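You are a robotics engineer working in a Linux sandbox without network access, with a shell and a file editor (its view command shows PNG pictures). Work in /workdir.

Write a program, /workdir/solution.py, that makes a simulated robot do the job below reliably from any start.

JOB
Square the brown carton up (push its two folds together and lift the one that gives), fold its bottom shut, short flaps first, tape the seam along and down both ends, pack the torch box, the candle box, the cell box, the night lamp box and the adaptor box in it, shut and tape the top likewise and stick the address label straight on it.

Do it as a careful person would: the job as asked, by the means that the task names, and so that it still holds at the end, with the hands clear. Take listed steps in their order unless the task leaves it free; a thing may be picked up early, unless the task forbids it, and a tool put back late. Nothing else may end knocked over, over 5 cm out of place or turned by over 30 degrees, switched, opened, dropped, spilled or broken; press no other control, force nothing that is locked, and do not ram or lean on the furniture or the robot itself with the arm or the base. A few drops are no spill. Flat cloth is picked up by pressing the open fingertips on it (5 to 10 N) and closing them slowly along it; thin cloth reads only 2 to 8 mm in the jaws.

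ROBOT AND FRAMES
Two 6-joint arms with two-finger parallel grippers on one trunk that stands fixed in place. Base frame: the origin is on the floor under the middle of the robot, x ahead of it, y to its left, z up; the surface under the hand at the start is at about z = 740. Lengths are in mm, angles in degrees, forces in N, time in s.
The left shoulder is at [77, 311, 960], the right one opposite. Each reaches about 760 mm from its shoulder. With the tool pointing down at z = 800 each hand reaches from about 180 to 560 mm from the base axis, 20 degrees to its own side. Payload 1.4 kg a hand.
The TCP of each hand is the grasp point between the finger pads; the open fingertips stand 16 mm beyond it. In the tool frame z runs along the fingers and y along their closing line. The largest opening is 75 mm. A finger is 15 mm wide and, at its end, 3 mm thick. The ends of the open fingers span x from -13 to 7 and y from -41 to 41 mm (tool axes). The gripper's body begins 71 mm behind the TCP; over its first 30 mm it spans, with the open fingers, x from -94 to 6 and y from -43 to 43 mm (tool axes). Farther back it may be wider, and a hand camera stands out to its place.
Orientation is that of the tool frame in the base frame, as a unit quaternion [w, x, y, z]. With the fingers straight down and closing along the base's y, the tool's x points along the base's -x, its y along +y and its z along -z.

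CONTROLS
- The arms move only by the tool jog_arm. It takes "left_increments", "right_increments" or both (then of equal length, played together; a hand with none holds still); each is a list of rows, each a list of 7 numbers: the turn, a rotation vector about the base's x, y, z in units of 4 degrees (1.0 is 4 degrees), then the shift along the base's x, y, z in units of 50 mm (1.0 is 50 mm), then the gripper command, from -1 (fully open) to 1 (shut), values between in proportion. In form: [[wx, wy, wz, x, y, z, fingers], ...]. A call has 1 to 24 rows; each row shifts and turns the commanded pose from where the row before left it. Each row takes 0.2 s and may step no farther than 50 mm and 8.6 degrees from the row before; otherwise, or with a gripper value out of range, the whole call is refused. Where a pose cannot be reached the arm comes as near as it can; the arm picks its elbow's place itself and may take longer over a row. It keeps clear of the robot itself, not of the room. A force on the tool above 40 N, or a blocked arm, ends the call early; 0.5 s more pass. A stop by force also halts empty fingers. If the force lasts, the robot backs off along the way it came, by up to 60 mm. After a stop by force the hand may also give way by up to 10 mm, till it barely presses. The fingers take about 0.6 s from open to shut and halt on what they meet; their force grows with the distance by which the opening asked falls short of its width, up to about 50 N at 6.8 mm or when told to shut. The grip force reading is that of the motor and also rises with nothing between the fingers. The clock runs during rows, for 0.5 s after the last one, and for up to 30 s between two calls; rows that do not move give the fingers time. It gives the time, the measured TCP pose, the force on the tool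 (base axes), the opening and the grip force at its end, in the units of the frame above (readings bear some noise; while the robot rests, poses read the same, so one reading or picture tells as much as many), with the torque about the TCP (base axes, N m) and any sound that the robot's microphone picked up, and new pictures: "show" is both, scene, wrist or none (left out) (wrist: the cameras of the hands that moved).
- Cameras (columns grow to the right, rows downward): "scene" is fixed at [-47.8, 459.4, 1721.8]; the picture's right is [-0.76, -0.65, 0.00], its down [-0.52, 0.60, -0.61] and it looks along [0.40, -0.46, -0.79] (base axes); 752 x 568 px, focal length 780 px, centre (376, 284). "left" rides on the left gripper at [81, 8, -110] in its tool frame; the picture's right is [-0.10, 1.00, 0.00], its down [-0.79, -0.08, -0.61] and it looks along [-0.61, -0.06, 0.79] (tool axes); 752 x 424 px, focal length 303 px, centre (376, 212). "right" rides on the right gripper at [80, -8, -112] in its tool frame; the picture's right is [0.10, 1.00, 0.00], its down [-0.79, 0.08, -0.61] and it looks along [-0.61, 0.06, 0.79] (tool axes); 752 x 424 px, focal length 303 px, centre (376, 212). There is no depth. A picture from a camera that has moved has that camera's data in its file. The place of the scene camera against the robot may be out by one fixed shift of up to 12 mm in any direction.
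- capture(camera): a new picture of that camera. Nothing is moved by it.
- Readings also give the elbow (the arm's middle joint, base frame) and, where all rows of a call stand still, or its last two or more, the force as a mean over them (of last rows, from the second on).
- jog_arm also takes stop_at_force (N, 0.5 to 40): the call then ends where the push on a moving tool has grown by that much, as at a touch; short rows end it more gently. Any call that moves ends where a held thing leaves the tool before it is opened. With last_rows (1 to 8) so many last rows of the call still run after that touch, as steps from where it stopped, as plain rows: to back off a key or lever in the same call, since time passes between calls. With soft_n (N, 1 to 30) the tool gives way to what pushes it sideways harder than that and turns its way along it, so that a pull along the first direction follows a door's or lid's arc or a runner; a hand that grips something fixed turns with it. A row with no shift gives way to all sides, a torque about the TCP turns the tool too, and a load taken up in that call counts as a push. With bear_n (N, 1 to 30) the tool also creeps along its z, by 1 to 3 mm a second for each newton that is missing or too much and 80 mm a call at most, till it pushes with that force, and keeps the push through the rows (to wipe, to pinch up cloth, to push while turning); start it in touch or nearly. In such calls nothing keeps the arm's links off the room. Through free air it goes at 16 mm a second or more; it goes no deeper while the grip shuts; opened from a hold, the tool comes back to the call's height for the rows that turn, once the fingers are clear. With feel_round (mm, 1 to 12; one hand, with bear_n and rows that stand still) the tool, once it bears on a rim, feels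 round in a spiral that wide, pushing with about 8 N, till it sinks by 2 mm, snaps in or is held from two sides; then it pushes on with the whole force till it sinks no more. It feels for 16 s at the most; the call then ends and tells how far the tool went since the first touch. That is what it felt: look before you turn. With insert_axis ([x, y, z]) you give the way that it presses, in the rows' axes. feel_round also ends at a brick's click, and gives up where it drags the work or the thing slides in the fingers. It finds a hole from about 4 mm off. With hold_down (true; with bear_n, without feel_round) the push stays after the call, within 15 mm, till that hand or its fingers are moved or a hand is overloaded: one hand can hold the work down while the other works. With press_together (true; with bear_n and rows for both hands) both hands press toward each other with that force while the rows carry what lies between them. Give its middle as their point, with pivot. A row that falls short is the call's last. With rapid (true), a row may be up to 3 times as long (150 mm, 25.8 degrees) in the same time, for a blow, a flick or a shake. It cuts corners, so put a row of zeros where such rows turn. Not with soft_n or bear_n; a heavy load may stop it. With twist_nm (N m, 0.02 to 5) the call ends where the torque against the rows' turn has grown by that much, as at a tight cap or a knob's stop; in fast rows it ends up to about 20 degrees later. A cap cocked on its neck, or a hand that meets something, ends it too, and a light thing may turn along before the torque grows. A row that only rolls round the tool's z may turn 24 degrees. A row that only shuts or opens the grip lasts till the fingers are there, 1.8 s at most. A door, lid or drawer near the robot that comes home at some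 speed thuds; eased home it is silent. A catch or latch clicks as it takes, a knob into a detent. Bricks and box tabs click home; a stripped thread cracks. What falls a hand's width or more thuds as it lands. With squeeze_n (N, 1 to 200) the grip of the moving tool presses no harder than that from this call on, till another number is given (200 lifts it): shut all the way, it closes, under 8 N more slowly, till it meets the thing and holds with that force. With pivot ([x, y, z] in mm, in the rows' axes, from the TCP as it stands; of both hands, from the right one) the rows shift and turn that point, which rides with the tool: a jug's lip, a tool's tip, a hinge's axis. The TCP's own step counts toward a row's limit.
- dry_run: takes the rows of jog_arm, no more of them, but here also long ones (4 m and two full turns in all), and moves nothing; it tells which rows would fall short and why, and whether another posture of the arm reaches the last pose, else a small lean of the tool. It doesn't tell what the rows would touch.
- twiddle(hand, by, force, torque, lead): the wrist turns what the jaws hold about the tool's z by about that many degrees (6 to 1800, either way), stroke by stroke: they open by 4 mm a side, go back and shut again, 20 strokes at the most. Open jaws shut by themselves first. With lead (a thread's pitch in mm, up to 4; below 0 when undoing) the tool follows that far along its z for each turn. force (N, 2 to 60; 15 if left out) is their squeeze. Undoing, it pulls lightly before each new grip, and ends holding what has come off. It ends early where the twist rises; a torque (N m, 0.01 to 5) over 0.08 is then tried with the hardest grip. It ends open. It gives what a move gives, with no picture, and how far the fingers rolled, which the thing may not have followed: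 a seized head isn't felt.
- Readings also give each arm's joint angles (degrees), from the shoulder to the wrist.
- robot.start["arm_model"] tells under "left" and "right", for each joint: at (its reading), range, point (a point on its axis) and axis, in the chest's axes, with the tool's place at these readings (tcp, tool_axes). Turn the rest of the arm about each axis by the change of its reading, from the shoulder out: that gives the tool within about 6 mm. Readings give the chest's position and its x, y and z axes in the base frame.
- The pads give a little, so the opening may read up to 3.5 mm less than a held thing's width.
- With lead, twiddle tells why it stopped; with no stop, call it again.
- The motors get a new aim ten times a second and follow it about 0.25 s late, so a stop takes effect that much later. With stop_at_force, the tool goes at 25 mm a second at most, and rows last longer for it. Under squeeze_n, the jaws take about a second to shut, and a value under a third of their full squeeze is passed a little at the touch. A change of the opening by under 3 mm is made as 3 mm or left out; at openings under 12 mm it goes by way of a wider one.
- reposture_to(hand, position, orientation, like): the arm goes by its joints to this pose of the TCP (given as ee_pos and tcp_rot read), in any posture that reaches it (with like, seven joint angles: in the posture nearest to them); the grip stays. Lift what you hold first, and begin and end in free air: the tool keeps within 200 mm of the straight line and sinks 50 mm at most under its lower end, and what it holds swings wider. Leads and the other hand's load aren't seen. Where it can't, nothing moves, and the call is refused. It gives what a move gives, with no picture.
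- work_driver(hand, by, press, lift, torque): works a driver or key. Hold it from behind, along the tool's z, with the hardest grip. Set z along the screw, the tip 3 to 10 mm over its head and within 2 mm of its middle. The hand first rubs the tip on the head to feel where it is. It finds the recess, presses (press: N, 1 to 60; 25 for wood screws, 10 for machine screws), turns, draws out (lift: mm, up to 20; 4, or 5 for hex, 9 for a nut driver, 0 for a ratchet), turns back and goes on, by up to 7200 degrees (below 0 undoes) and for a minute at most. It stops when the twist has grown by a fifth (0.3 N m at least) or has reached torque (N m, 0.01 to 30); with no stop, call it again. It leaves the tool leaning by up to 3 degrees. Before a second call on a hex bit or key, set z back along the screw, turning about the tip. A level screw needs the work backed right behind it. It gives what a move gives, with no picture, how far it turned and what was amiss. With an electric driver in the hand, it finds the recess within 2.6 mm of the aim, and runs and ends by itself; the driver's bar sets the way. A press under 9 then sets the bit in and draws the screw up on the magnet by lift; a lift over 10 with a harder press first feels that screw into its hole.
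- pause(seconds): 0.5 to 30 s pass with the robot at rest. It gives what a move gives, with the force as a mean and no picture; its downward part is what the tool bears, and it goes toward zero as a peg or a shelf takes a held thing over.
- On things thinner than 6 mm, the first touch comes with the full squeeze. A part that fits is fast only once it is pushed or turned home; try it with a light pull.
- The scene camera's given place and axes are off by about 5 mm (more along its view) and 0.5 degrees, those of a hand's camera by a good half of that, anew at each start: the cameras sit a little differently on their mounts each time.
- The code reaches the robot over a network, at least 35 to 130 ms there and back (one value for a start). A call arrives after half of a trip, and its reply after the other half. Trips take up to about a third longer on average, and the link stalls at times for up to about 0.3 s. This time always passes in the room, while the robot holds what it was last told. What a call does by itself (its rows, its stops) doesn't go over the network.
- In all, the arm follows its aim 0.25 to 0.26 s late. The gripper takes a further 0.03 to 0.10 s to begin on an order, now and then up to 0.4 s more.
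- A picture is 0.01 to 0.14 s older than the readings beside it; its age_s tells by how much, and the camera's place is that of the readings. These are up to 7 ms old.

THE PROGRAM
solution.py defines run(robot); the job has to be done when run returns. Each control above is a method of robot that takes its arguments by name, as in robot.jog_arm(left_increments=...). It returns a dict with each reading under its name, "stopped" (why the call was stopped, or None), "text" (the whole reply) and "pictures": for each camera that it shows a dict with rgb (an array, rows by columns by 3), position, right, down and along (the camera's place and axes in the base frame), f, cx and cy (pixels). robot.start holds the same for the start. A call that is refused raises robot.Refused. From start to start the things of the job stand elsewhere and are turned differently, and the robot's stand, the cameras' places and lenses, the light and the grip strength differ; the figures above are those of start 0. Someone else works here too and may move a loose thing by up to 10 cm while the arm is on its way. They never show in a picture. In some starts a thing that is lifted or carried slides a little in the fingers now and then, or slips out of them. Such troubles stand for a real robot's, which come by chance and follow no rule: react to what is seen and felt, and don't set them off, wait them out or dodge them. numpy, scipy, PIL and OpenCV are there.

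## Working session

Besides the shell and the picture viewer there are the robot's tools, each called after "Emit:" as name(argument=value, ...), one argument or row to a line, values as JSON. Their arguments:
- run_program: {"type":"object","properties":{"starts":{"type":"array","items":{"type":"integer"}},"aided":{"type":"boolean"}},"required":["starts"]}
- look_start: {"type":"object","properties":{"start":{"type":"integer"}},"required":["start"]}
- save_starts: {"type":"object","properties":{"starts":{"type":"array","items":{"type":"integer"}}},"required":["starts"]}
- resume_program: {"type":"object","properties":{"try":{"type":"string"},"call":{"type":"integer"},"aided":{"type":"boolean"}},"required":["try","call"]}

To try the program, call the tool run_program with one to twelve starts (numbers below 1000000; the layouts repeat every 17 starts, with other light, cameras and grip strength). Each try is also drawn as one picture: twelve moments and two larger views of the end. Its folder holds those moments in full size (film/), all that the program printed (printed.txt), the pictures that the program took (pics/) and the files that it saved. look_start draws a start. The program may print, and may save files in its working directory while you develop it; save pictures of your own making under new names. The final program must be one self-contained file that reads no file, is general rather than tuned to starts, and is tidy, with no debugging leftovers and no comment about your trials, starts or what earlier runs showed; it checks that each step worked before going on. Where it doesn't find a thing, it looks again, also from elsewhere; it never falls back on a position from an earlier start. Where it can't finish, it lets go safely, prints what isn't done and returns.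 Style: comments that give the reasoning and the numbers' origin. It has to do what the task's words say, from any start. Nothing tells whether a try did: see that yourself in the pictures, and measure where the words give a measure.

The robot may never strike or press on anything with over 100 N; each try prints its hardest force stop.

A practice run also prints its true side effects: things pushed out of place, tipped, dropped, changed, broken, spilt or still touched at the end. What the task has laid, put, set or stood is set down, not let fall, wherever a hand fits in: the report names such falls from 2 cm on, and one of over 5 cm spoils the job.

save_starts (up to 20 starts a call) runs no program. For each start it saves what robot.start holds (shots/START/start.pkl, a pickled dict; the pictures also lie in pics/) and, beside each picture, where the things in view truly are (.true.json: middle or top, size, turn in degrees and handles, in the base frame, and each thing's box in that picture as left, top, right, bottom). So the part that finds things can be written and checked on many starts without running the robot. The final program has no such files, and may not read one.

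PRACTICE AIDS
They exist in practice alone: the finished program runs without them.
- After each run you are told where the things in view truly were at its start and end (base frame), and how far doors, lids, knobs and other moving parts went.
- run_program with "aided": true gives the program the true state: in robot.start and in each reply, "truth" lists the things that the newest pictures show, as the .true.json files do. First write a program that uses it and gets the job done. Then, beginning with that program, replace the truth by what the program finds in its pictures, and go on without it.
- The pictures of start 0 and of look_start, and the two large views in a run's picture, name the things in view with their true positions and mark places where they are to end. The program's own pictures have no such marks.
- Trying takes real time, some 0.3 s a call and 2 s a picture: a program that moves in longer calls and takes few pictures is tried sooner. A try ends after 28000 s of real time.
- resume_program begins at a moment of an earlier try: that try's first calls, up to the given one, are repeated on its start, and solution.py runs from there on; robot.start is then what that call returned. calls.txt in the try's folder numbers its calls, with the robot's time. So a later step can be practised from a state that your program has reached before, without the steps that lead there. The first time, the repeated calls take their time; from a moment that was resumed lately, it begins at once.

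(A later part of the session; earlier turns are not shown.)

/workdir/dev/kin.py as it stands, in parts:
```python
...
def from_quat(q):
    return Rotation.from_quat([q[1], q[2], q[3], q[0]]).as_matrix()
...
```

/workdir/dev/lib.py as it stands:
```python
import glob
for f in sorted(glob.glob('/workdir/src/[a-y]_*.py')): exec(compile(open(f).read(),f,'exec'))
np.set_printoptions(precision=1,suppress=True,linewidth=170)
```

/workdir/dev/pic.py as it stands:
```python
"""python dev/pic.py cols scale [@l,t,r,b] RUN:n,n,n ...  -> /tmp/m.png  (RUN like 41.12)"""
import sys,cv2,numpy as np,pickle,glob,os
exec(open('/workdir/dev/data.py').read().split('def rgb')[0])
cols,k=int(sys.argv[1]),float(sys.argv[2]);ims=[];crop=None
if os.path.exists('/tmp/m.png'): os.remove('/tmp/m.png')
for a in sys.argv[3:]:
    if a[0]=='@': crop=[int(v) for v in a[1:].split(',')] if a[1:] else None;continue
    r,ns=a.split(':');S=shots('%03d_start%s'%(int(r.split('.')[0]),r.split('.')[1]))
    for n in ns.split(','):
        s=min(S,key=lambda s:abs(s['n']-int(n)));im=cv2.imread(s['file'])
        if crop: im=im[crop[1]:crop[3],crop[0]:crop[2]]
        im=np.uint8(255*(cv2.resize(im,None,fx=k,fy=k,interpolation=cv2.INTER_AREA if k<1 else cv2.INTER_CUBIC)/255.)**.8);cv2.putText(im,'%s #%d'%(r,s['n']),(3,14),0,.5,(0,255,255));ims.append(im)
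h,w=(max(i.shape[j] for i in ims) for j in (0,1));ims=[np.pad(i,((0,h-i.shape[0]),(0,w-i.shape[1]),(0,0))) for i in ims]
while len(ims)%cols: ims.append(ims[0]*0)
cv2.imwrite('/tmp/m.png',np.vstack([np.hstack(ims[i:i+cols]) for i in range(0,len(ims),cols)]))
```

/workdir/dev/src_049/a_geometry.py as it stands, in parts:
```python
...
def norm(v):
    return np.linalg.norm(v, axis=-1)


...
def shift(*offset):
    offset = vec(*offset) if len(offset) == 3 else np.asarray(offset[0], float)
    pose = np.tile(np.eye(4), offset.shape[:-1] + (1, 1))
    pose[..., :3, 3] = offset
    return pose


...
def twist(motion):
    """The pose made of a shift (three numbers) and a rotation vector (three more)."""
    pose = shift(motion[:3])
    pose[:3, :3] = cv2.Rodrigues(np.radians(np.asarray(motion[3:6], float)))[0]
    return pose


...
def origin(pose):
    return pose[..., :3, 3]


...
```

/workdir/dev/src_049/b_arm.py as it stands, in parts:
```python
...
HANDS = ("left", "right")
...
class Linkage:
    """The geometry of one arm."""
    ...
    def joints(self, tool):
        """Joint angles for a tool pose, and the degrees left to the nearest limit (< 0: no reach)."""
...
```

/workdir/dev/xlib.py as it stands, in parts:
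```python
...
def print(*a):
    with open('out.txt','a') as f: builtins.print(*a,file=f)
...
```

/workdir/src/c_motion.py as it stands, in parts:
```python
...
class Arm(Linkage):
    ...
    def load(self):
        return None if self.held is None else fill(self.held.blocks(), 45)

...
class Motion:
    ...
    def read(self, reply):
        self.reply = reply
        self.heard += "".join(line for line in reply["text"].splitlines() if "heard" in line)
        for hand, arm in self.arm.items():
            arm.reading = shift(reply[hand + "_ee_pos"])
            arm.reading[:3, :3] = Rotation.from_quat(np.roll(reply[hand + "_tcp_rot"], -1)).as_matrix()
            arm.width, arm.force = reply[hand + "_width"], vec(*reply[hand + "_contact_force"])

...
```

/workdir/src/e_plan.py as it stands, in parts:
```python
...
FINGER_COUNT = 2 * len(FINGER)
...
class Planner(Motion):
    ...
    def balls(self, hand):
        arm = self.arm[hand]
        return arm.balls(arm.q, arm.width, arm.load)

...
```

Emit:
run_program(
  starts=[35,36,41,50],
  aided=true,
)

```text
start 35: the program ran to its end; ended at 873 s after 518 calls; force stops 3, the hardest at 43 N; side effects: none; picture: runs/052_start35/film.png
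truly, at the start (base frame, mm): brown carton middle [285.0, -4.0, 742.0], turned -91.0 degrees; torch box middle [236.0, 354.0, 759.0], turned -23.0 degrees; brown carton inside top [241.0, -3.0, 818.0], turned -91.0 degrees; candle box middle [294.0, 196.0, 755.0], turned -8.0 degrees; cell box middle [460.0, 220.0, 752.0], turned -161.0 degrees; night lamp box middle [463.0, 332.0, 760.0], turned -158.0 degrees; adaptor box middle [513.0, 43.0, 760.0], turned 20.0 degrees; address label middle [503.0, -177.0, 815.0], turned -105.0 degrees; brown carton back wall middle [283.0, -154.0, 751.0], turned to 178.0 degrees (shut 90.0, open 0.0); brown carton back top flap middle [372.0, -155.0, 751.0], turned to 0.0 degrees (shut 90.0, open 0.0); brown carton front top flap middle [374.0, -5.0, 742.0], turned to 0.0 degrees (shut 90.0, open 0.0); brown carton left wall middle [286.0, 31.0, 748.0], turned to 2.0 degrees (shut 90.0, open 0.0); brown carton left top flap middle [371.0, 30.0, 748.0], turned to 0.0 degrees (shut 90.0, open 0.0); brown carton back bottom flap middle [194.0, -153.0, 751.0], turned to 0.0 degrees (shut 90.0, open 0.0); brown carton front bottom flap middle [196.0, -3.0, 742.0], turned to 0.0 degrees (shut 90.0, open 0.0); brown carton left bottom flap middle [201.0, 32.0, 748.0], turned to 0.0 degrees (shut 90.0, open 0.0)
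truly, at the end (base frame, mm): brown carton middle [448.0, 166.0, 742.0], turned -96.0 degrees; torch box middle [236.0, 354.0, 759.0], turned -23.0 degrees; brown carton inside top [404.0, 171.0, 819.0], turned -96.0 degrees; candle box middle [240.0, 248.0, 755.0], turned -90.0 degrees; cell box middle [429.0, 368.0, 752.0], turned -102.0 degrees; night lamp box middle [521.0, 367.0, 760.0], turned -162.0 degrees; adaptor box middle [243.0, -147.0, 760.0], turned -95.0 degrees; address label middle [503.0, -177.0, 815.0], turned -105.0 degrees; red tape gun middle [351.0, -390.0, 769.0], turned 5.0 degrees; brown carton left bottom flap middle [367.0, 210.0, 749.0], turned to 0.3 degrees (shut 90.0, open 0.0); leaking battery middle [275.0, 530.0, 771.0], turned -90.0 degrees; brown carton front bottom flap middle [360.0, 175.0, 742.0], turned to -0.0 degrees (shut 90.0, open 0.0); brown carton left wall middle [452.0, 201.0, 749.0], turned to 2.9 degrees (shut 90.0, open 0.0); scrap tray middle [425.0, 515.0, 755.0], turned -93.0 degrees; label feeder middle [529.0, -184.0, 777.0], turned -105.0 degrees; lantern hood middle [355.0, 680.0, 874.0], turned -90.0 degrees
truly, parts that move: brown carton back wall turns from 90 (shut) to 0 (open) degrees: 178 at the start, 159.6 to 178 on the way, 177.1 at the end; brown carton back top flap turns from 90 (shut) to 0 (open) degrees: 0 at the start, -0.6 to 0 on the way, -0.2 at the end; brown carton front top flap turns from 90 (shut) to 0 (open) degrees: 0 at the start, 0 to 0.4 on the way, 0.4 at the end; brown carton left wall turns from 90 (shut) to 0 (open) degrees: 2 at the start, 2 to 20.4 on the way, 2.9 at the end; brown carton left top flap turns from 90 (shut) to 0 (open) degrees: 0 at the start, 0 to 0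 on the way, -0 at the end; brown carton back bottom flap turns from 90 (shut) to 0 (open) degrees: 0 at the start, 0 to 6.6 on the way, 0.4 at the end; brown carton front bottom flap turns from 90 (shut) to 0 (open) degrees: 0 at the start, -3.1 to 0.3 on the way, -0 at the end; brown carton left bottom flap turns from 90 (shut) to 0 (open) degrees: 0 at the start, -0.2 to 2.8 on the way, 0.3 at the end

start 36: the program ran to its end; ended at 1235 s after 798 calls; force stops 0; side effects: none; picture: runs/052_start36/film.png
truly, at the start (base frame, mm): brown carton middle [425.0, -13.0, 742.0], turned -89.0 degrees; torch box middle [395.0, 249.0, 759.0], turned -177.0 degrees; brown carton inside top [380.0, -14.0, 818.0], turned -89.0 degrees; candle box middle [575.0, 169.0, 755.0], turned -67.0 degrees; cell box middle [408.0, 336.0, 752.0], turned 20.0 degrees; night lamp box middle [394.0, 169.0, 760.0], turned -74.0 degrees; adaptor box middle [639.0, -28.0, 760.0], turned -106.0 degrees; address label middle [654.0, -234.0, 815.0], turned -108.0 degrees; brown carton back bottom flap middle [338.0, -164.0, 751.0], turned to 0.0 degrees (shut 90.0, open 0.0); brown carton back wall middle [426.0, -163.0, 751.0], turned to 178.0 degrees (shut 90.0, open 0.0); brown carton front bottom flap middle [336.0, -14.0, 742.0], turned to 0.0 degrees (shut 90.0, open 0.0); brown carton left bottom flap middle [339.0, 21.0, 748.0], turned to 0.0 degrees (shut 90.0, open 0.0); brown carton left wall middle [424.0, 22.0, 748.0], turned to 2.0 degrees (shut 90.0, open 0.0); brown carton back top flap middle [515.0, -162.0, 751.0], turned to 0.0 degrees (shut 90.0, open 0.0); brown carton front top flap middle [513.0, -12.0, 742.0], turned to 0.0 degrees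 (shut 90.0, open 0.0); brown carton left top flap middle [509.0, 23.0, 748.0], turned to 0.0 degrees (shut 90.0, open 0.0)
truly, at the end (base frame, mm): brown carton middle [395.0, -17.0, 792.0], turned 148.0 degrees; address label middle [428.0, 48.0, 845.0], turned -123.0 degrees; red tape gun middle [428.0, -346.0, 769.0], turned 6.0 degrees; leaking battery middle [375.0, 480.0, 771.0], turned -90.0 degrees; brown carton right top flap middle [371.0, 90.0, 839.0], turned to 89.9 degrees (shut 90.0, open 0.0); brown carton back top flap middle [450.0, 84.0, 843.0], turned to 90.2 degrees (shut 90.0, open 0.0); brown carton right wall middle [337.0, 109.0, 792.0], turned to 87.4 degrees (shut 90.0, open 0.0); lantern hood middle [455.0, 630.0, 874.0], turned -90.0 degrees; brown carton back wall middle [470.0, 117.0, 792.0], turned to 92.6 degrees (shut 90.0, open 0.0); lantern globe middle [455.0, 630.0, 834.0], turned -90.0 degrees; scrap tray middle [525.0, 465.0, 755.0], turned -93.0 degrees; reflector middle [455.0, 630.0, 820.0], turned -90.0 degrees; lamp unit middle [455.0, 630.0, 821.0], turned -90.0 degrees; brown carton front top flap middle [415.0, 15.0, 843.0], turned to 90.2 degrees (shut 90.0, open 0.0); screw collar middle [455.0, 630.0, 797.0], turned -90.0 degrees
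truly, parts that move: brown carton back bottom flap turns from 90 (shut) to 0 (open) degrees: 0 at the start, -12.7 to 90.4 on the way, 90 at the end; brown carton back wall turns from 90 (shut) to 0 (open) degrees: 178 at the start, 45 to 178 on the way, 92.6 at the end; brown carton front bottom flap turns from 90 (shut) to 0 (open) degrees: 0 at the start, -3.8 to 90.4 on the way, 90 at the end; brown carton left bottom flap turns from 90 (shut) to 0 (open) degrees: 0 at the start, 0 to 149.7 on the way, 89.7 at the end; brown carton left wall turns from 90 (shut) to 0 (open) degrees: 2 at the start, 2 to 98.2 on the way, 87.4 at the end; brown carton back top flap turns from 90 (shut) to 0 (open) degrees: 0 at the start, -0.1 to 90.4 on the way, 90.2 at the end; brown carton front top flap turns from 90 (shut) to 0 (open) degrees: 0 at the start, -1.8 to 90.3 on the way, 90.2 at the end; brown carton left top flap turns from 90 (shut) to 0 (open) degrees: 0 at the start, -2 to 100.7 on the way, 89.9 at the end

start 41: the program ran to its end; ended at 1205 s after 759 calls; force stops 0; side effects: parcel left top is still touched; picture: runs/052_start41/film.png
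truly, at the start (base frame, mm): brown carton middle [459.0, -157.0, 742.0], turned -89.0 degrees; torch box middle [555.0, 4.0, 759.0], turned -3.0 degrees; brown carton inside top [415.0, -157.0, 818.0], turned -89.0 degrees; candle box middle [373.0, 42.0, 755.0], turned 155.0 degrees; cell box middle [547.0, 123.0, 752.0], turned 152.0 degrees; night lamp box middle [455.0, 157.0, 760.0], turned -102.0 degrees; adaptor box middle [703.0, 127.0, 760.0], turned -91.0 degrees; address label middle [688.0, -383.0, 815.0], turned -102.0 degrees; lantern hood middle [505.0, 480.0, 874.0], turned -90.0 degrees; leaking battery middle [425.0, 330.0, 771.0], turned -90.0 degrees; lantern globe middle [505.0, 480.0, 834.0], turned -90.0 degrees; reflector middle [505.0, 480.0, 820.0], turned -90.0 degrees; lamp unit middle [505.0, 480.0, 821.0], turned -90.0 degrees; screw collar middle [505.0, 480.0, 797.0], turned -90.0 degrees; lantern base middle [505.0, 480.0, 766.0], turned -90.0 degrees; brown carton back bottom flap middle [372.0, -308.0, 751.0], turned to 0.0 degrees (shut 90.0, open 0.0)
truly, at the end (base frame, mm): brown carton middle [387.0, -68.0, 792.0], turned 152.0 degrees; torch box middle [432.0, -49.0, 766.0], turned -27.0 degrees; brown carton inside top [423.0, 0.0, 748.0], turned 152.0 degrees; candle box middle [468.0, 15.0, 762.0], turned 157.0 degrees; cell box middle [435.0, 33.0, 787.0], turned -23.0 degrees; night lamp box middle [453.0, -61.0, 805.0], turned -29.0 degrees; adaptor box middle [493.0, -23.0, 799.0], turned 151.0 degrees; address label middle [688.0, -383.0, 815.0], turned -102.0 degrees; brown carton back top flap middle [459.0, 76.0, 881.0], turned to -9.9 degrees (shut 90.0, open 0.0); brown carton left top flap middle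 [486.0, -35.0, 834.0], turned to 97.1 degrees (shut 90.0, open 0.0); brown carton front top flap middle [387.0, -68.0, 881.0], turned to -0.1 degrees (shut 90.0, open 0.0); brown carton left wall middle [520.0, -52.0, 792.0], turned to 88.0 degrees (shut 90.0, open 0.0); brown carton back wall middle [456.0, 70.0, 792.0], turned to 92.0 degrees (shut 90.0, open 0.0); brown carton left bottom flap middle [486.0, -35.0, 745.0], turned to 89.7 degrees (shut 90.0, open 0.0); brown carton front bottom flap middle [405.0, -34.0, 742.0], turned to 90.0 degrees (shut 90.0, open 0.0); brown carton right top flap middle [357.0, 37.0, 839.0], turned to 90.9 degrees (shut 90.0, open 0.0)
truly, parts that move: brown carton back bottom flap turns from 90 (shut) to 0 (open) degrees: 0 at the start, -9.4 to 90.4 on the way, 90.2 at the end; brown carton back wall turns from 90 (shut) to 0 (open) degrees: 178 at the start, 45 to 178 on the way, 92 at the end; brown carton front bottom flap turns from 90 (shut) to 0 (open) degrees: 0 at the start, -2.5 to 90.4 on the way, 90 at the end; brown carton back top flap turns from 90 (shut) to 0 (open) degrees: 0 at the start, -28.4 to 21.1 on the way, -9.9 at the end; brown carton left bottom flap turns from 90 (shut) to 0 (open) degrees: 0 at the start, 0 to 150.1 on the way, 89.7 at the end; brown carton left wall turns from 90 (shut) to 0 (open) degrees: 2 at the start, 2 to 135 on the way, 88 at the end; brown carton left top flap turns from 90 (shut) to 0 (open) degrees: 0 at the start, -3.8 to 101 on the way, 97.1 at the end; brown carton front top flap turns from 90 (shut) to 0 (open) degrees: 0 at the start, -0.5 to 1.4 on the way, -0.1 at the end

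start 50: the program ran to its end; ended at 294 s after 188 calls; force stops 0; side effects: none; picture: runs/052_start50/film.png
truly, at the start (base frame, mm): brown carton middle [510.0, -115.0, 742.0], turned -90.0 degrees; torch box middle [398.0, 259.0, 759.0], turned 34.0 degrees; brown carton inside top [465.0, -115.0, 818.0], turned -90.0 degrees; candle box middle [586.0, 135.0, 755.0], turned -74.0 degrees; cell box middle [710.0, 148.0, 752.0], turned -31.0 degrees; night lamp box middle [556.0, 259.0, 760.0], turned 3.0 degrees; adaptor box middle [691.0, -37.0, 760.0], turned -101.0 degrees; address label middle [730.0, -360.0, 815.0], turned -90.0 degrees; brown carton front bottom flap middle [421.0, -115.0, 742.0], turned to 0.0 degrees (shut 90.0, open 0.0); brown carton back bottom flap middle [421.0, -265.0, 751.0], turned to 0.0 degrees (shut 90.0, open 0.0); brown carton left bottom flap middle [425.0, -80.0, 748.0], turned to 0.0 degrees (shut 90.0, open 0.0); brown carton right bottom flap middle [425.0, -300.0, 744.0], turned to -0.0 degrees (shut 90.0, open 0.0); brown carton back wall middle [510.0, -265.0, 751.0], turned to 178.0 degrees (shut 90.0, open 0.0); brown carton left wall middle [510.0, -80.0, 748.0], turned to 2.0 degrees (shut 90.0, open 0.0); brown carton right wall middle [510.0, -300.0, 744.0], turned to 2.0 degrees (shut 90.0, open 0.0); leaking battery middle [475.0, 380.0, 771.0], turned -90.0 degrees
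truly, at the end (base frame, mm): brown carton middle [410.0, -33.0, 866.0], turned -48.0 degrees; torch box middle [398.0, 259.0, 759.0], turned 34.0 degrees; brown carton inside top [467.0, 18.0, 911.0], turned -48.0 degrees; candle box middle [586.0, 135.0, 755.0], turned -74.0 degrees; cell box middle [710.0, 148.0, 752.0], turned -31.0 degrees; adaptor box middle [691.0, -37.0, 760.0], turned -101.0 degrees; address label middle [730.0, -360.0, 815.0], turned -90.0 degrees; brown carton front bottom flap middle [426.0, -19.0, 948.0], turned to 34.8 degrees (shut 90.0, open 0.0); brown carton right bottom flap middle [519.0, -39.0, 913.0], turned to 90.2 degrees (shut 90.0, open 0.0); brown carton left bottom flap middle [419.0, 69.0, 914.0], turned to 88.4 degrees (shut 90.0, open 0.0); brown carton back bottom flap middle [537.0, 71.0, 954.0], turned to -17.0 degrees (shut 90.0, open 0.0); brown carton right wall middle [544.0, -68.0, 866.0], turned to 87.4 degrees (shut 90.0, open 0.0); brown carton back wall middle [529.0, 64.0, 866.0], turned to 92.6 degrees (shut 90.0, open 0.0); brown carton front top flap middle [410.0, -33.0, 778.0], turned to 0.2 degrees (shut 90.0, open 0.0); brown carton right top flap middle [543.0, -68.0, 782.0], turned to 0.0 degrees (shut 90.0, open 0.0); brown carton back top flap middle [528.0, 63.0, 778.0], turned to 1.5 degrees (shut 90.0, open 0.0)
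truly, parts that move: brown carton front bottom flap turns from 90 (shut) to 0 (open) degrees: 0 at the start, -3.1 to 69.3 on the way, 34.8 at the end; brown carton back bottom flap turns from 90 (shut) to 0 (open) degrees: 0 at the start, -39.9 to 0.8 on the way, -17 at the end; brown carton left bottom flap turns from 90 (shut) to 0 (open) degrees: 0 at the start, 0 to 146.2 on the way, 88.4 at the end; brown carton right bottom flap turns from 90 (shut) to 0 (open) degrees: -0 at the start, -0 to 149.9 on the way, 90.2 at the end; brown carton back wall turns from 90 (shut) to 0 (open) degrees: 178 at the start, 45 to 178 on the way, 92.6 at the end; brown carton left wall turns from 90 (shut) to 0 (open) degrees: 2 at the start, 2 to 91.6 on the way, 87.4 at the end; brown carton right wall turns from 90 (shut) to 0 (open) degrees: 2 at the start, 2 to 135 on the way, 87.4 at the end; brown carton front top flap turns from 90 (shut) to 0 (open) degrees: 0 at the start, -0.4 to 4 on the way, 0.2 at the end
```

```bash
cd /workdir; for s in 35 36 41 50; do echo "--- $s"; grep -n "!!\|^==\|^END" runs/052_start$s/out.txt | cut -c1-130 | sed 's/the force on the tool passed its limit/FORCE/' | tr '\n' ';' | cut -c1-1700; echo; done; awk '/^== 2/,0' runs/052_start50/out.txt | grep -v "view\|why" | cut -c1-170
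```

```text
--- 35
12:== 0 squaring the carton call 43 t=64 cpu=14;39:!! TROUBLE the adaptor box has been moved;126:!! TROUBLE stopped in row 1 (left hand): FORCE at 43 N (the readings are from after the stop);176:!! TROUBLE stopped in row 3 (right hand): FORCE at 40 N (the readings are from after the stop;229:!! TROUBLE the carton does not stay square;250:!! TROUBLE stopped in row 3 (right hand): FORCE at 40 N (the readings are from after the stop;253:END 0 squaring the carton: stopped in row 3 (right hand): FORCE at 40 N (the readings are fro;

--- 36
12:== 0 squaring the carton call 43 t=62 cpu=15;20:!! TROUBLE the night lamp box is not where it was;29:!! TROUBLE the night lamp box has been moved;73:== 1 standing it up call 159 t=246 cpu=32;82:== 2 folding its bottom call 176 t=273 cpu=37;125:== 3 taping its bottom call 240 t=378 cpu=53;170:== 4 turning it over call 319 t=498 cpu=62;187:== 5 packing the torch box call 359 t=571 cpu=72;201:== 6 packing the candle box call 387 t=610 cpu=78;216:== 7 packing the cell box call 412 t=643 cpu=84;235:== 8 packing the night lamp box call 451 t=702 cpu=96;250:== 9 packing the adaptor box call 476 t=736 cpu=103;269:== 10 folding its top call 517 t=811 cpu=118;316:== 11 taping its top call 590 t=919 cpu=130;359:!! TROUBLE the tape has a gap;406:== 12 putting the gun back call 732 t=1140 cpu=147;411:== 13 laying the label on call 749 t=1163 cpu=148;422:== 14 pressing the label down call 778 t=1204 cpu=151;429:== end call 796 t=1233 cpu=151;431:END all done;

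--- 41
12:== 0 squaring the carton call 43 t=61 cpu=15;71:!! TROUBLE the carton does not stay square;96:== 1 standing it up call 208 t=326 cpu=37;105:== 2 folding its bottom call 225 t=355 cpu=42;148:== 3 taping its bottom call 290 t=454 cpu=52;194:== 4 turning it over call 370 t=577 cpu=61;215:!! TROUBLE the night lamp box does not go down;230:== 5 packing the torch box call 453 t=727 cpu=88;244:== 6 packing the candle box call 481 t=766 cpu=94;264:== 7 packing the cell box call 521 t=828 cpu=105;275:!! TROUBLE the cell box has been moved;299:== 8 packing the night lamp box call 594 t=950 cpu=135;314:== 9 packing the adaptor box call 622 t=987 cpu=143;328:!! TROUBLE stopped in row 7 (left hand): the held thing left the tool; the commanded pose is now the measured one;351:== 10 folding its top call 707 t=1126 cpu=170;380:!! TROUBLE a flap jams;384:END 10 folding its top: stopped in row 8 (left hand): the held thing left the tool; the commanded pose is now the measured one;

--- 50
12:== 0 squaring the carton call 43 t=63 cpu=15;52:== 1 standing it up call 116 t=185 cpu=19;63:== 2 folding its bottom call 133 t=211 cpu=24;95:!! TROUBLE a flap jams;99:END 2 folding its bottom: stopped in row 15 (left hand): the arm was blocked; the commanded pose is now the measured one;

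== 2 folding its bottom call 133 t=211 cpu=24
  plan fold the flaps [28.  14.8  5.7 16.9  7.4 65.9 -0.3 27.9 12.3 38.7 16.6  0.5 51.1 -3. ] risk 0.89
   see #139 carton 0.93 [452. -29. 866.] -39.1 c 86.0 [-1. -2. -0.  3.] err [-0.  1. -1.] | [387, -89, 866] yaw -39.0 tilt 90 ftf=2 lw=85 rw=85
    6 l [-5.  1. -0.] 2.6 r [-6. -2. -2.] 2.2
    20 l [ 7.  0. -6.] 4.7 r [ 8. -1. -6.] 4.6
    40 l [ 4.  0. -7.] 5.8 r [ 8.  1. -7.] 7.1
   #145 [387, -88, 866] yaw -39.0 tilt 90 lbf=36 lw=85 rbf=30 rw=85
    60 l [ 3. -0. -6.] 6.5 r [ 0.  0. -5.] 7.2
   #147 [387, -88, 866] yaw -39.0 tilt 90 bbf=-3 fbf=-3 lbf=58 lw=85 rbf=58 rw=85
    80 l [-6. -0.  7.] 4.8 r [-14.  -4.   6.] 2.9
    96 l [-2. -2.  4.] 4.1 r [-4. -4.  6.] 2.0
    115 l [-2. -4.  2.] 3.4 r [ 7. -3.  4.] 4.2
    132 l [-2. -2. -2.] 2.7 r [ 0. -1. -1.] 4.3
    143 l [ 1. -1. -1.] 3.8 r [-1. -1. -1.] 3.9
    150.0 l [-6. -0. -1.] 3.8 r [-0. -1. -1.] 3.8
    150.0 l [-6. -0. -1.] 3.8 r [-0. -1. -1.] 3.8
   #155 [384, -86, 866] yaw -39.0 tilt 90 bbf=-2 fbf=-2 lbf=146 lw=87 rbf=149 rw=87
   see #162 carton 0.94 [449. -26. 864.] -40.3 c 87.7 [89. -4. 88.  0.] err [ 0.  0. -2.] | [384, -85, 866] yaw -39.0 tilt 90 bbf=-2 fbf=-2 lbf=89 lw=87 rbf=92 rw=87
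  plan fold the flaps [ 16.8  49.  -31.8 -24.1  -0.  -26.6   0.2  19.3  49.4   0.5  -7.6 -12.3 -45.3  -2.5] risk 0.22
   see #168 carton 0.87 [453. -28. 870.] -39.9 c 88.0 [87. -1. 85. -3.] err [ 5. -2.  5.] | [384, -85, 866] yaw -39.0 tilt 90 bbf=-2 fbf=-2 lbf=89 lw=87 rbf=92 rw=87
    4 l [ -5.  22. -33.] 2.6 r [-0.  1. -0.] 3.9
    12 l [  4.  18. -28.] 3.7 r [ 6.  4. -4.] 5.7
    25 l [ 11.  18. -32.] 7.1 r [12.  7. -7.] 9.2
    42 l [ -1.  18. -41.] 6.7 r [  5.  10. -14.] 10.0
   #175 [386, -103, 866] yaw -41.0 tilt 90 bbf=-6 btf=-2 fbf=47 lbf=89 lw=87 rbf=92 rw=87
   #176 [386, -103, 866] yaw -41.0 tilt 90 bbf=-6 btf=-2 fbf=47 lbf=89 lw=87 rbf=92 rw=87
    60 l [ -0.  17. -38.] 6.6
   #178 [382, -108, 866] yaw -41.0 tilt 90 bbf=-12 btf=-7 fbf=49 ftf=4 lbf=89 lw=87 rbf=92 rw=87
    74 l [ -6.   7. -16.] 4.9
!! TROUBLE a flap jams
   #181 [366, -135, 871] yaw -41.0 tilt 91 bbf=-40 btf=-2 fbf=69 ftf=4 lbf=89 lw=88 rbf=90 rw=88
  >> 185 stopped in row 15 (left hand): the arm was blocked; the commanded pose is now the measured one
   #188 [410, -33, 866] yaw -48.0 tilt 90 bbf=-17 btf=2 fbf=35 lbf=88 lw=87 rbf=90 rw=87
END 2 folding its bottom: stopped in row 15 (left hand): the arm was blocked; the commanded pose is now the measured one
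```

```bash
cd /workdir; export OMP_NUM_THREADS=1 OPENBLAS_NUM_THREADS=1; cat > dev/tr.py <<'EOF'
"""python dev/tr.py 52.50 from to [hand]: per call: rows, command shift, reading, force, width"""
import sys,pickle,numpy as np
np.set_printoptions(precision=0,suppress=True,linewidth=200)
def trace(a):
    r,s=a.split('.');f=open('/workdir/runs/%03d_start%s/trace.pkl'%(int(r),s),'rb');o=[]
    try:
        while 1: o.append(pickle.load(f))
    except EOFError: return o
if __name__=='__main__':
  I=lambda v:' '.join('%d'%round(x) for x in v)
  for n,name,k,l,st in trace(sys.argv[1]):
    if int(sys.argv[2])<=n<=int(sys.argv[3]):
        o=[n,[s for s in st if s not in('send','follow','move','f','<listcomp>','<dictcomp>')][-1][:10]]
        for h in sys.argv[4:] or ('left','right'):
            R=np.array(k.get(h+'_increments',[]))
            if len(R) or len(sys.argv)>4: o+=[h[0].upper(),len(R),'d',I(R[:,3:6].sum(0)*50) if len(R) else '','@',I(l[h+'_ee_pos']),'F',I(l[h+'_contact_force']),'w',l[h+'_width']]
        print(*o)
EOF
python dev/tr.py 52.50 163 186 left; python dev/pic.py 3 0.62 52.50:166,167,168,175,178,181
```

```text
163 travel L 0 d  @ 296 100 1078 F 1 -1 2 w 0.0
164 travel L 15 d 198 -59 -66 @ 490 44 1000 F 4 -2 0 w 34.1
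165 travel L 0 d  @ 493 43 1004 F 3 -2 0 w 34.1
169 meet_flaps L 3 d 0 -1 -20 @ 494 42 993 F 4 -2 1 w 34.1
170 settle L 2 d -6 -9 -15 @ 489 34 984 F -4 2 0 w 34.1
171 push_flaps L 4 d -29 -21 -8 @ 465 38 952 F -4 7 -6 w 34.3
172 push_flaps L 1 d 6 1 6 @ 471 38 959 F -5 6 -5 w 34.5
173 push_flaps L 2 d -9 -11 -4 @ 472 38 958 F 5 4 -1 w 34.8
174 push_flaps L 3 d -19 -15 -22 @ 465 28 942 F 8 6 4 w 34.8
177 push_flaps L 2 d 2 0 -22 @ 463 24 940 F 3 9 8 w 35.2
179 push_flaps L 4 d 10 15 -30 @ 462 13 926 F -3 6 8 w 2.6
180 push_flaps L 3 d 6 1 -6 @ 458 12 927 F -2 3 10 w 3.1
182 fingers L 3 d 0 0 0 @ 456 9 927 F -1 5 9 w 27.5
183 let_go L 6 d 10 31 83 @ 459 35 960 F 2 -2 0 w 27.9
184 let_go L 0 d  @ 462 35 964 F 5 -2 1 w 27.9
185 travel L 15 d -155 306 113 @ 311 343 1077 F -1 -1 -4 w 27.9
186 anchor L 0 d  @ 308 342 1070 F -1 -1 -3 w 27.9
```

View /tmp/m.png

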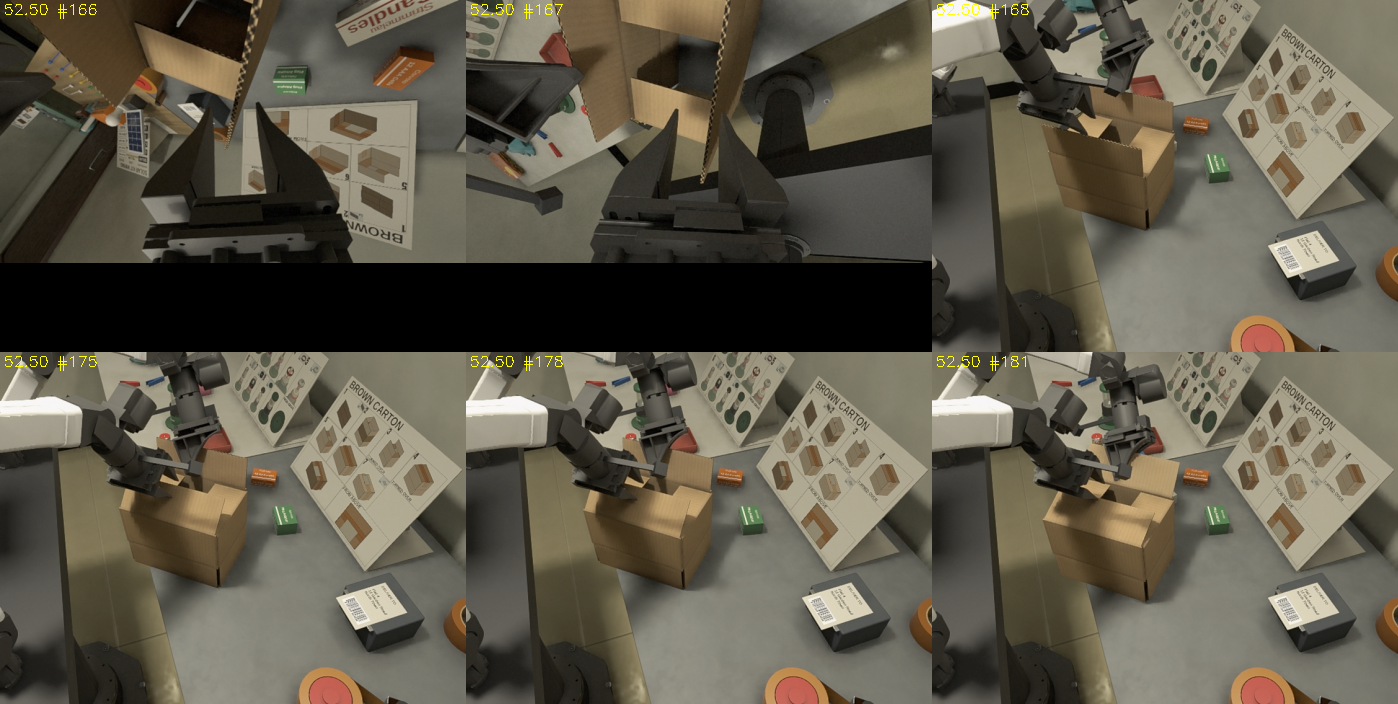

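```bash
cd /workdir; export OMP_NUM_THREADS=1 OPENBLAS_NUM_THREADS=1; cat > dev/cj.py <<'EOF'
"""python dev/cj.py 52.50 from to hand: commanded joints, and command less reading"""
import sys
exec(open('/workdir/dev/lib.py').read());A=sys.argv;__name__='x';exec(open('/workdir/dev/tr.py').read())
np.set_printoptions(precision=1,suppress=True,linewidth=200)
def cmds(run,h):
    L=Linkage(h);C=None
    for n,name,k,l,st in trace(run):
        P=shift(l[h+'_ee_pos']);P[:3,:3]=Rotation.from_quat(np.roll(l[h+'_tcp_rot'],-1)).as_matrix()
        if C is None: C=P
        if name=='reposture_to' and k['hand']==h: C=shift(k['position']);C[:3,:3]=Rotation.from_quat(np.roll(k['orientation'],-1)).as_matrix()
        for r in k.get(h+'_increments',[]): o=origin(C)+np.array(r[3:6])*50;C=twist(np.r_[0,0,0,np.array(r[:3])*4])@C;C[:3,3]=o
        yield n,k,l,st,C,P,L
if len(A)>4:
  for n,k,l,st,C,P,L in cmds(A[1],A[4]):
    if int(A[2])<=n<=int(A[3]): print(n,L.joints(C)[0],L.joints(C)[0]-L.joints(P)[0],origin(C-P))
EOF
python dev/cj.py 52.50 163 175 left; echo; awk '/^== 10/,0' runs/052_start41/out.txt | grep -v "view\|why" | cut -c1-170
```

```text
163 [ 64.9 -18.9 115.4  46.8 125.5 -58.6] [ 0.7 -0.5  0.5  0.3  0.8  0.9] [-2.9  1.7 -0.4]
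164 [23.9 51.1 25.8 80.5 70.6  7.1] [-0.1 -5.2  7.8 -5.1 -0.5  0.2] [ 1.1 -0.8 11.5]
165 [23.9 51.1 25.8 80.5 70.6  7.1] [-0.1 -4.5  7.3 -4.2 -0.4  0.3] [-1.3 -0.2  7.7]
169 [23.9 41.1 49.3 64.1 70.4  7. ] [-0.1 -0.2  0.5  0.3 -0.4  0. ] [-2.9  0.9 -1.3]
170 [25.4 44.7 45.9 67.1 71.5  7.9] [ 0.2  1.  -0.4  1.2  0.3  0.5] [-3.8 -0.1 -7.6]
171 [27.5 46.  45.9 70.4 67.2 10.5] [ 1.6 -1.2 -0.1 -1.6 -4.5  2.1] [ -9.2 -25.5  16.3]
172 [26.9 46.2 44.3 70.5 66.7 11.1] [ 1.2 -1.3  0.3 -1.6 -5.   2.4] [ -8.9 -23.8  16.1]
173 [27.1 48.  43.4 71.7 62.7 12.8] [ 1.8 -0.  -0.2 -0.7 -8.4  3.6] [-19.  -35.1  12.8]
174 [27.9 51.4 44.5 72.4 56.7 14.9] [  2.7   1.2   0.3   0.3 -10.    3.9] [-30.8 -40.5   5.5]

== 10 folding its top call 707 t=1126 cpu=170
   see #712 carton 0.92 [425.  26. 793.] -30.0 c 91.3 [-1. 11. -0.  1.] err [-2.  2.  1.] | [383, -45, 792] yaw 150.0 tilt 90 bbf=90 fbf=90 lbf=90 lw=88 rbf=90 rw=88
  plan fold the flaps [  9.3  43.5 -31.8 -40.   -8.    2.   -9.   25.   50.   -7.3 -33.1  19.8  62.3  11.4] risk 0.40
  plan fold the flaps [ 26.2  14.5  -5.6   1.5  -5.6 -94.4  17.8  10.1  22.   34.8  21.8   4.8   9.  -22. ] risk 0.76
   see #718 carton 0.93 [423.  25. 793.] -30.1 c 92.2 [-1. -1.  0.  2.] err [-3.  0.  1.] | [383, -45, 792] yaw 150.0 tilt 90 bbf=90 fbf=90 lbf=90 lw=88 rbf=90 rw=88
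    6 l [-5. -0.  3.] 2.6 r [-8. -1. -1.] 2.0
    20 l [2. 0. 1.] 3.3 r [ 6. -2. -3.] 3.9
    40 l [ 3. -0. -3.] 4.1 r [15. -2. -4.] 8.5
   #725 [383, -45, 792] yaw 150.0 tilt 90 bbf=90 fbf=90 lbf=90 ltf=20 lw=88 rbf=90 rtf=37 rw=88
    60 l [ 0. -1. -3.] 4.2 r [-9. -3. -0.] 5.9
   #727 [383, -45, 792] yaw 150.0 tilt 90 bbf=90 fbf=90 lbf=90 ltf=69 lw=88 rbf=90 rtf=60 rw=88
    80 l [ 3. -1. 15.] 5.2 r [-6. -6. 14.] 3.9
    96 l [0. 1. 5.] 5.2 r [ 3. -5. 10.] 4.8
   #730 [382, -44, 792] yaw 150.0 tilt 90 bbf=90 fbf=90 lbf=90 ltf=94 lw=88 rbf=90 rtf=96 rw=88
    115 l [-5.  2. -2.] 3.8
    132 l [-3. -0. -2.] 2.9
    143 l [ 2.  0. -2.] 3.8
    150.0 l [-6. -1. -2.] 3.8
    150.0 l [-5. -1. -2.] 3.8
   #738 [382, -44, 792] yaw 150.0 tilt 90 bbf=90 fbf=90 lbf=90 ltf=101 lw=88 rbf=90 rtf=151 rw=88
    12 l [-4.  1.  1.] 2.9
    25 l [ 7.  1. -1.] 5.0
    42 l [16.  1. -5.] 9.9
   #750 [382, -44, 792] yaw 150.0 tilt 90 bbf=90 btf=21 fbf=90 lbf=90 ltf=101 lw=88 rbf=90 rtf=91 rw=88
    60 l [ 23.  -7. -22.] 10.0
   #752 [382, -45, 792] yaw 150.0 tilt 90 bbf=90 btf=21 fbf=90 lbf=90 ltf=101 lw=88 rbf=90 rtf=91 rw=88
!! TROUBLE a flap jams
   #754 [387, -65, 792] yaw 151.0 tilt 90 bbf=90 btf=-28 fbf=90 lbf=90 ltf=101 lw=88 rbf=90 rtf=91 rw=88
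  >> 756 stopped in row 8 (left hand): the held thing left the tool; the commanded pose is now the measured one
   #759 [387, -68, 792] yaw 152.0 tilt 90 bbf=90 btf=-10 fbf=90 lbf=90 ltf=97 lw=88 rbf=90 rtf=91 rw=88
END 10 folding its top: stopped in row 8 (left hand): the held thing left the tool; the commanded pose is now the measured one
```

```bash
cd /workdir; export OMP_NUM_THREADS=1 OPENBLAS_NUM_THREADS=1; cat > /tmp/t3.py <<'EOF'
import sys;sys.argv=['x'];exec(open('dev/cj.py').read())
R={n:(C,P) for n,k,l,st,C,P,L in cmds('52.50','right')}
for n,k,l,st,C,P,L in cmds('52.50','left'):
    if 164<=n<=174:
        bl=L.balls(L.joints(P)[0],34);Lr=Linkage('right');br=Lr.balls(Lr.joints(R[n][1])[0],34)
        d=norm(bl[:,None,:3]-br[None,:,:3])-bl[:,None,3]-br[None,:,3];i,j=np.unravel_index(d.argmin(),d.shape)
        print(n,np.array(l['left_joint angles']),'gap %.0f'%d.min(),i-FINGER_COUNT,j-FINGER_COUNT,l['left_moment'],l['right_contact_force'])
    if n==171: print(np.array(k['left_increments'])*[4,4,4,50,50,50,1])
EOF
python /tmp/t3.py; python dev/pic.py 3 0.62 52.41:738,750,752,754,759
```

```text
164 [24.  55.7  0.  19.2 84.9 71.   6.8] gap 366 8 -33 [0.07, 0.05, -0.03] [-0.2, 1.0, -2.0]
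165 [24.  54.8  0.  20.2 83.7 71.   6.8] gap 126 -18 -30 [0.03, 0.04, -0.03] [-2.3, -2.0, -1.6]
169 [24.  41.4  0.  48.6 63.8 70.8  6.9] gap 127 -32 -32 [0.02, -0.01, 0.0] [2.1, 1.6, 2.4]
170 [25.1 43.6  0.  46.4 65.9 71.2  7.5] gap 108 -32 -32 [0.02, -0.09, -0.09] [-1.4, -1.8, -1.6]
171 [25.9 47.4  0.  45.7 72.2 71.7  8.3] gap 93 -18 -30 [0.12, -0.08, -0.1] [-2.5, -4.7, 0.6]
[[-0.5  1.7 -0.4 -7.1 -5.3 -2.1  0.1]
 [-0.5  1.7 -0.4 -7.2 -5.3 -2.   0.1]
 [-0.5  1.8 -0.3 -7.3 -5.2 -1.9  0.1]
 [-0.4  1.8 -0.3 -7.4 -5.1 -1.7  0.1]]
172 [25.7 47.5  0.  44.  72.3 71.8  8.6] gap 94 -18 -30 [0.22, -0.08, -0.08] [-0.8, -3.5, 1.8]
173 [25.3 48.   0.  43.6 72.5 71.   9.3] gap 89 -18 -30 [0.3, -0.17, -0.17] [-2.2, -4.1, 3.9]
174 [25.2 50.4  0.  44.  72.3 66.7 10.9] gap 65 -22 -30 [0.44, -0.39, -0.17] [-3.1, -5.8, 4.4]
```

View /tmp/m.png

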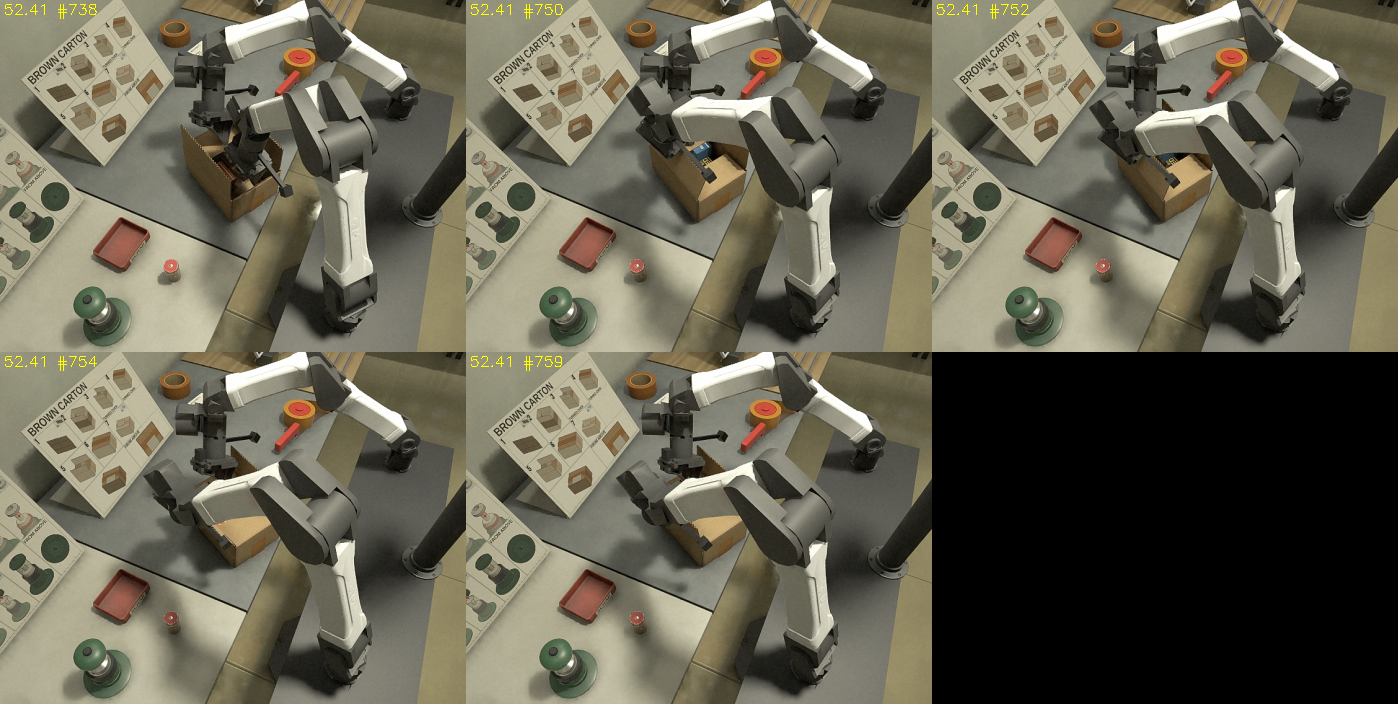

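```bash
cd /workdir; export OMP_NUM_THREADS=1 OPENBLAS_NUM_THREADS=1; cat > /tmp/t4.py <<'EOF'
import sys;sys.argv=['x'];exec(open('dev/cj.py').read())
rows=[]
for run in ('52.50','52.36','52.41'):
  for h in HANDS:
    E=[]
    for n,k,l,st,C,P,L in cmds(run,h):
        if h+'_increments' in k and ('travel' in st) :
            q=L.joints(C)[0];e=q-L.joints(P)[0];E.append(e);rows.append((np.abs(e[1:4]).max(),run,h[0],n,q,e,origin(C-P),l[h+'_width']))
    print(run,h,np.mean(E,0),np.percentile(np.abs(E),75,axis=0))
for r in sorted([r for r in rows if not 15<r[-1]<22],key=lambda r:-r[0])[:12]: print(*r[1:])
EOF
python /tmp/t4.py; awk '/^== 10/,/^== 11/' runs/052_start36/out.txt | grep -v "view\|why" | tail -28 | cut -c1-150;  awk '/^== 2/,/^== 3/' runs/052_start41/out.txt | grep -v "view\|why" | tail -24 | cut -c1-150
```

```text
52.50 left [ 0.  -0.2  0.3 -0.2 -0.  -0.1] [0.2 0.6 0.7 0.7 0.5 0.5]
52.50 right [ 0.   0.1 -0.  -0.  -0.  -0. ] [0.4 0.4 0.6 0.5 0.6 0.3]
52.36 left [ 0.1  0.3 -0.2 -0.   0.   0.1] [0.4 0.8 0.7 0.5 0.5 0.4]
52.36 right [ 0.1 -0.1 -0.5 -0.1  0.   0.1] [0.3 0.6 0.9 0.7 0.6 0.5]
52.41 left [-0.3  0.1  0.1 -0.1 -0.3 -1. ] [0.3 0.9 0.8 0.7 0.5 0.5]
52.41 right [ 0.1  0.1 -0.4  0.1  0.2  0. ] [0.3 0.5 0.7 0.6 0.5 0.4]
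52.50 l 164 [23.9 51.1 25.8 80.5 70.6  7.1] [-0.1 -5.2  7.8 -5.1 -0.5  0.2] [ 1.1 -0.8 11.5] 34.1
52.41 l 569 [ 20.2  72.8  29.6  80.4  91.6 -77.3] [ 0.3  2.7 -3.8  2.2  0.6 -0.4] [-0.6 -0.8 -6.2] 69.9
52.36 l 437 [32.8 58.2 25.6 88.  87.7  2.9] [ 0.5  1.4 -3.6  2.  -0.2 -0.3] [-1.1 -4.3  3.8] 47.8
52.36 l 436 [29.5 51.9 29.3 51.4 88.1 10.1] [-0.   1.4 -3.6  0.8 -0.2 -0.3] [ 4.5 -2.9  7.7] 47.8
52.41 r 228 [13.6 52.1 26.1 82.4 48.9 -8.1] [ 0.3  2.  -3.3  2.  -0.3  0.3] [-0.6  3.2 -1.6] 34.1
52.36 r 179 [10.7 51.2 25.2 83.9 50.3 -8.2] [ 0.2  2.  -2.6  1.4 -0.5  0.3] [ 0.5  3.  -4.1] 34.0
52.41 l 177 [21.9 67.8 42.2 73.7 89.1 10. ] [ 0.2  1.9 -2.5  1.3  0.1 -0.6] [ 0.7 -0.9 -4.7] 0.0
52.36 r 755 [ -1.3  41.4  58.7  42.2  93.  -45.4] [-0.1  1.4 -2.3  0.7  0.4 -0.4] [ 5.  -2.9 -0.1] 0.0
52.41 l 672 [59.9 67.6 37.1 57.1 97.4  9.1] [ 0.2  1.7 -2.2  1.3  0.3 -0.3] [-1.  -0.3 -5.7] 75.0
52.50 l 185 [-19.3 -10.9  90.7  81.4  65.7 -40.7] [-0.4 -0.8 -1.4  2.  -0.7 -0.9] [-5.5 -1.7  8.7] 27.9
52.36 r 525 [ 26.3  59.1  25.2  76.2  71.8 -21.9] [ 0.1  1.3 -1.9  1.1  0.2  0.2] [-0.2  0.5 -3.1] 34.0
52.36 l 371 [33.4 26.8 77.7 37.  91.1  4.5] [ 0.3  1.1 -1.8 -0.4  0.1 -0.1] [ 6.4 -6.5  3.1] 37.5
    132 l [-4. -1. -3.] 2.8
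    143 l [ 2. -1. -1.] 3.8
    150.0 l [-6. -2. -3.] 3.8
    150.0 l [-6. -1. -3.] 3.8
   #550 [395, -17, 792] yaw 148.0 tilt 90 bbf=90 fbf=90 lbf=90 ltf=101 lw=87 rbf=90 rtf=148 rw=87
    4 l [-7.  2. -1.] 2.0
    12 l [ 2.  3. -3.] 2.6
    25 l [11.  4. -5.] 6.0
    42 l [ 9.  5. -5.] 8.5
   #560 [395, -17, 792] yaw 148.0 tilt 90 bbf=90 btf=29 fbf=90 lbf=90 ltf=101 lw=87 rbf=90 rtf=92 rw=87
    60 l [-7.  6. -4.] 6.4
   #562 [395, -17, 792] yaw 148.0 tilt 90 bbf=90 btf=66 fbf=90 lbf=90 ltf=101 lw=87 rbf=90 rtf=92 rw=87
    74 l [-5.  7.  3.] 4.7
    86 l [-2.  6.  3.] 4.1
   #565 [395, -17, 792] yaw 148.0 tilt 90 bbf=90 btf=87 fbf=90 lbf=90 ltf=101 lw=87 rbf=90 rtf=92 rw=87
    4 r [-4. -1.  1.] 2.7
    12 r [ 2. -1. -0.] 3.4
    25 r [ 6. -0. -1.] 5.2
    42 r [ 4. -1. -4.] 6.2
   #577 [395, -17, 792] yaw 148.0 tilt 90 bbf=90 btf=90 fbf=90 ftf=38 lbf=90 ltf=90 lw=87 rbf=90 rtf=92 rw=87
    60 r [-3.  1. -4.] 5.4
   #579 [395, -17, 792] yaw 148.0 tilt 90 bbf=90 btf=90 fbf=90 ftf=64 lbf=90 ltf=90 lw=87 rbf=90 rtf=92 rw=87
    74 r [-1. -2.  0.] 5.1
    86 r [-0. -6. -2.] 5.0
    89.0 r [-2. -5. -2.] 4.4
   #583 [395, -17, 792] yaw 148.0 tilt 90 bbf=90 btf=90 fbf=90 ftf=90 lbf=90 ltf=90 lw=87 rbf=90 rtf=92 rw=87
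   see #590 carton 0.92 [430.  48. 790.] -31.7 c 91.9 [87. 53. 91. 52.] err [ 1.  0. -1.] | [395, -17, 792] yaw 148.0 tilt 90 bbf=90 btf=53 fbf=90 ftf
== 11 taping its top call 590 t=919 cpu=130
    150.0 l [-9. -0.  0.] 3.8 r [-1.  3. -6.] 3.8
   #248 [363, -68, 866] yaw -37.0 tilt 90 bbf=-2 fbf=-2 lbf=150 lw=88 rbf=152 rw=88
   see #255 carton 0.97 [419.  -5. 866.] -36.9 c 87.8 [89. -2. 91. -0.] err [ 1.  2. -0.] | [363, -68, 866] yaw -37.0 tilt 90 bbf=-2 fbf=-2 lbf=91 lw=
  plan fold the flaps [ 23.3  47.1 -27.2 -20.3  -0.2  12.7  -3.   11.   50.    5.5  -3.9 -10.3 -22.9  -1.9] risk 0.15
   see #261 carton 0.97 [416.  -6. 866.] -36.6 c 87.5 [88. -2. 86. -4.] err [-2.  0.  1.] | [363, -68, 866] yaw -37.0 tilt 90 bbf=-2 fbf=-2 lbf=91 lw=
    4 l [-4.  4. -2.] 2.9 r [-5. -0. -2.] 2.4
    12 l [ 3.  4. -3.] 3.8 r [ 5.  0. -6.] 3.8
    25 l [10.  3. -5.] 6.9 r [12.  0. -9.] 7.5
    42 l [ 3.  4. -4.] 7.9 r [  4.   0. -10.] 8.6
   #268 [364, -66, 866] yaw -36.0 tilt 90 bbf=39 fbf=39 lbf=90 lw=87 rbf=92 rw=87
   #269 [364, -66, 866] yaw -36.0 tilt 90 bbf=39 fbf=39 lbf=90 lw=87 rbf=92 rw=87
    60 l [-3.  3. -5.] 7.1
   #271 [364, -66, 866] yaw -36.0 tilt 90 bbf=65 fbf=39 lbf=90 lw=87 rbf=92 rw=87
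    74 l [-7. -0. -2.] 4.8
    86 l [ 1. -4. -3.] 5.0
   #274 [367, -63, 866] yaw -36.0 tilt 90 bbf=87 btf=4 fbf=35 lbf=90 lw=88 rbf=92 rw=88
    60 r [ 2.  2. -7.] 6.5
   #278 [367, -62, 866] yaw -36.0 tilt 90 bbf=90 btf=5 fbf=59 lbf=91 lw=88 rbf=92 rw=88
    74 r [-3.  4. -4.] 5.7
    86 r [-1.  6. -4.] 5.3
    89.0 r [ 1.  6. -2.] 5.6
   #282 [367, -63, 866] yaw -36.0 tilt 90 bbf=90 btf=4 fbf=90 lbf=91 lw=88 rbf=92 rw=88
   see #290 carton 0.95 [422.   1. 866.] -37.1 c 88.0 [90. 53. 93. 51.] err [1. 1. 0.] | [366, -61, 866] yaw -37.0 tilt 90 bbf=53 btf=4 fbf=53 lbf=90 
== 3 taping its bottom call 290 t=454 cpu=52
```

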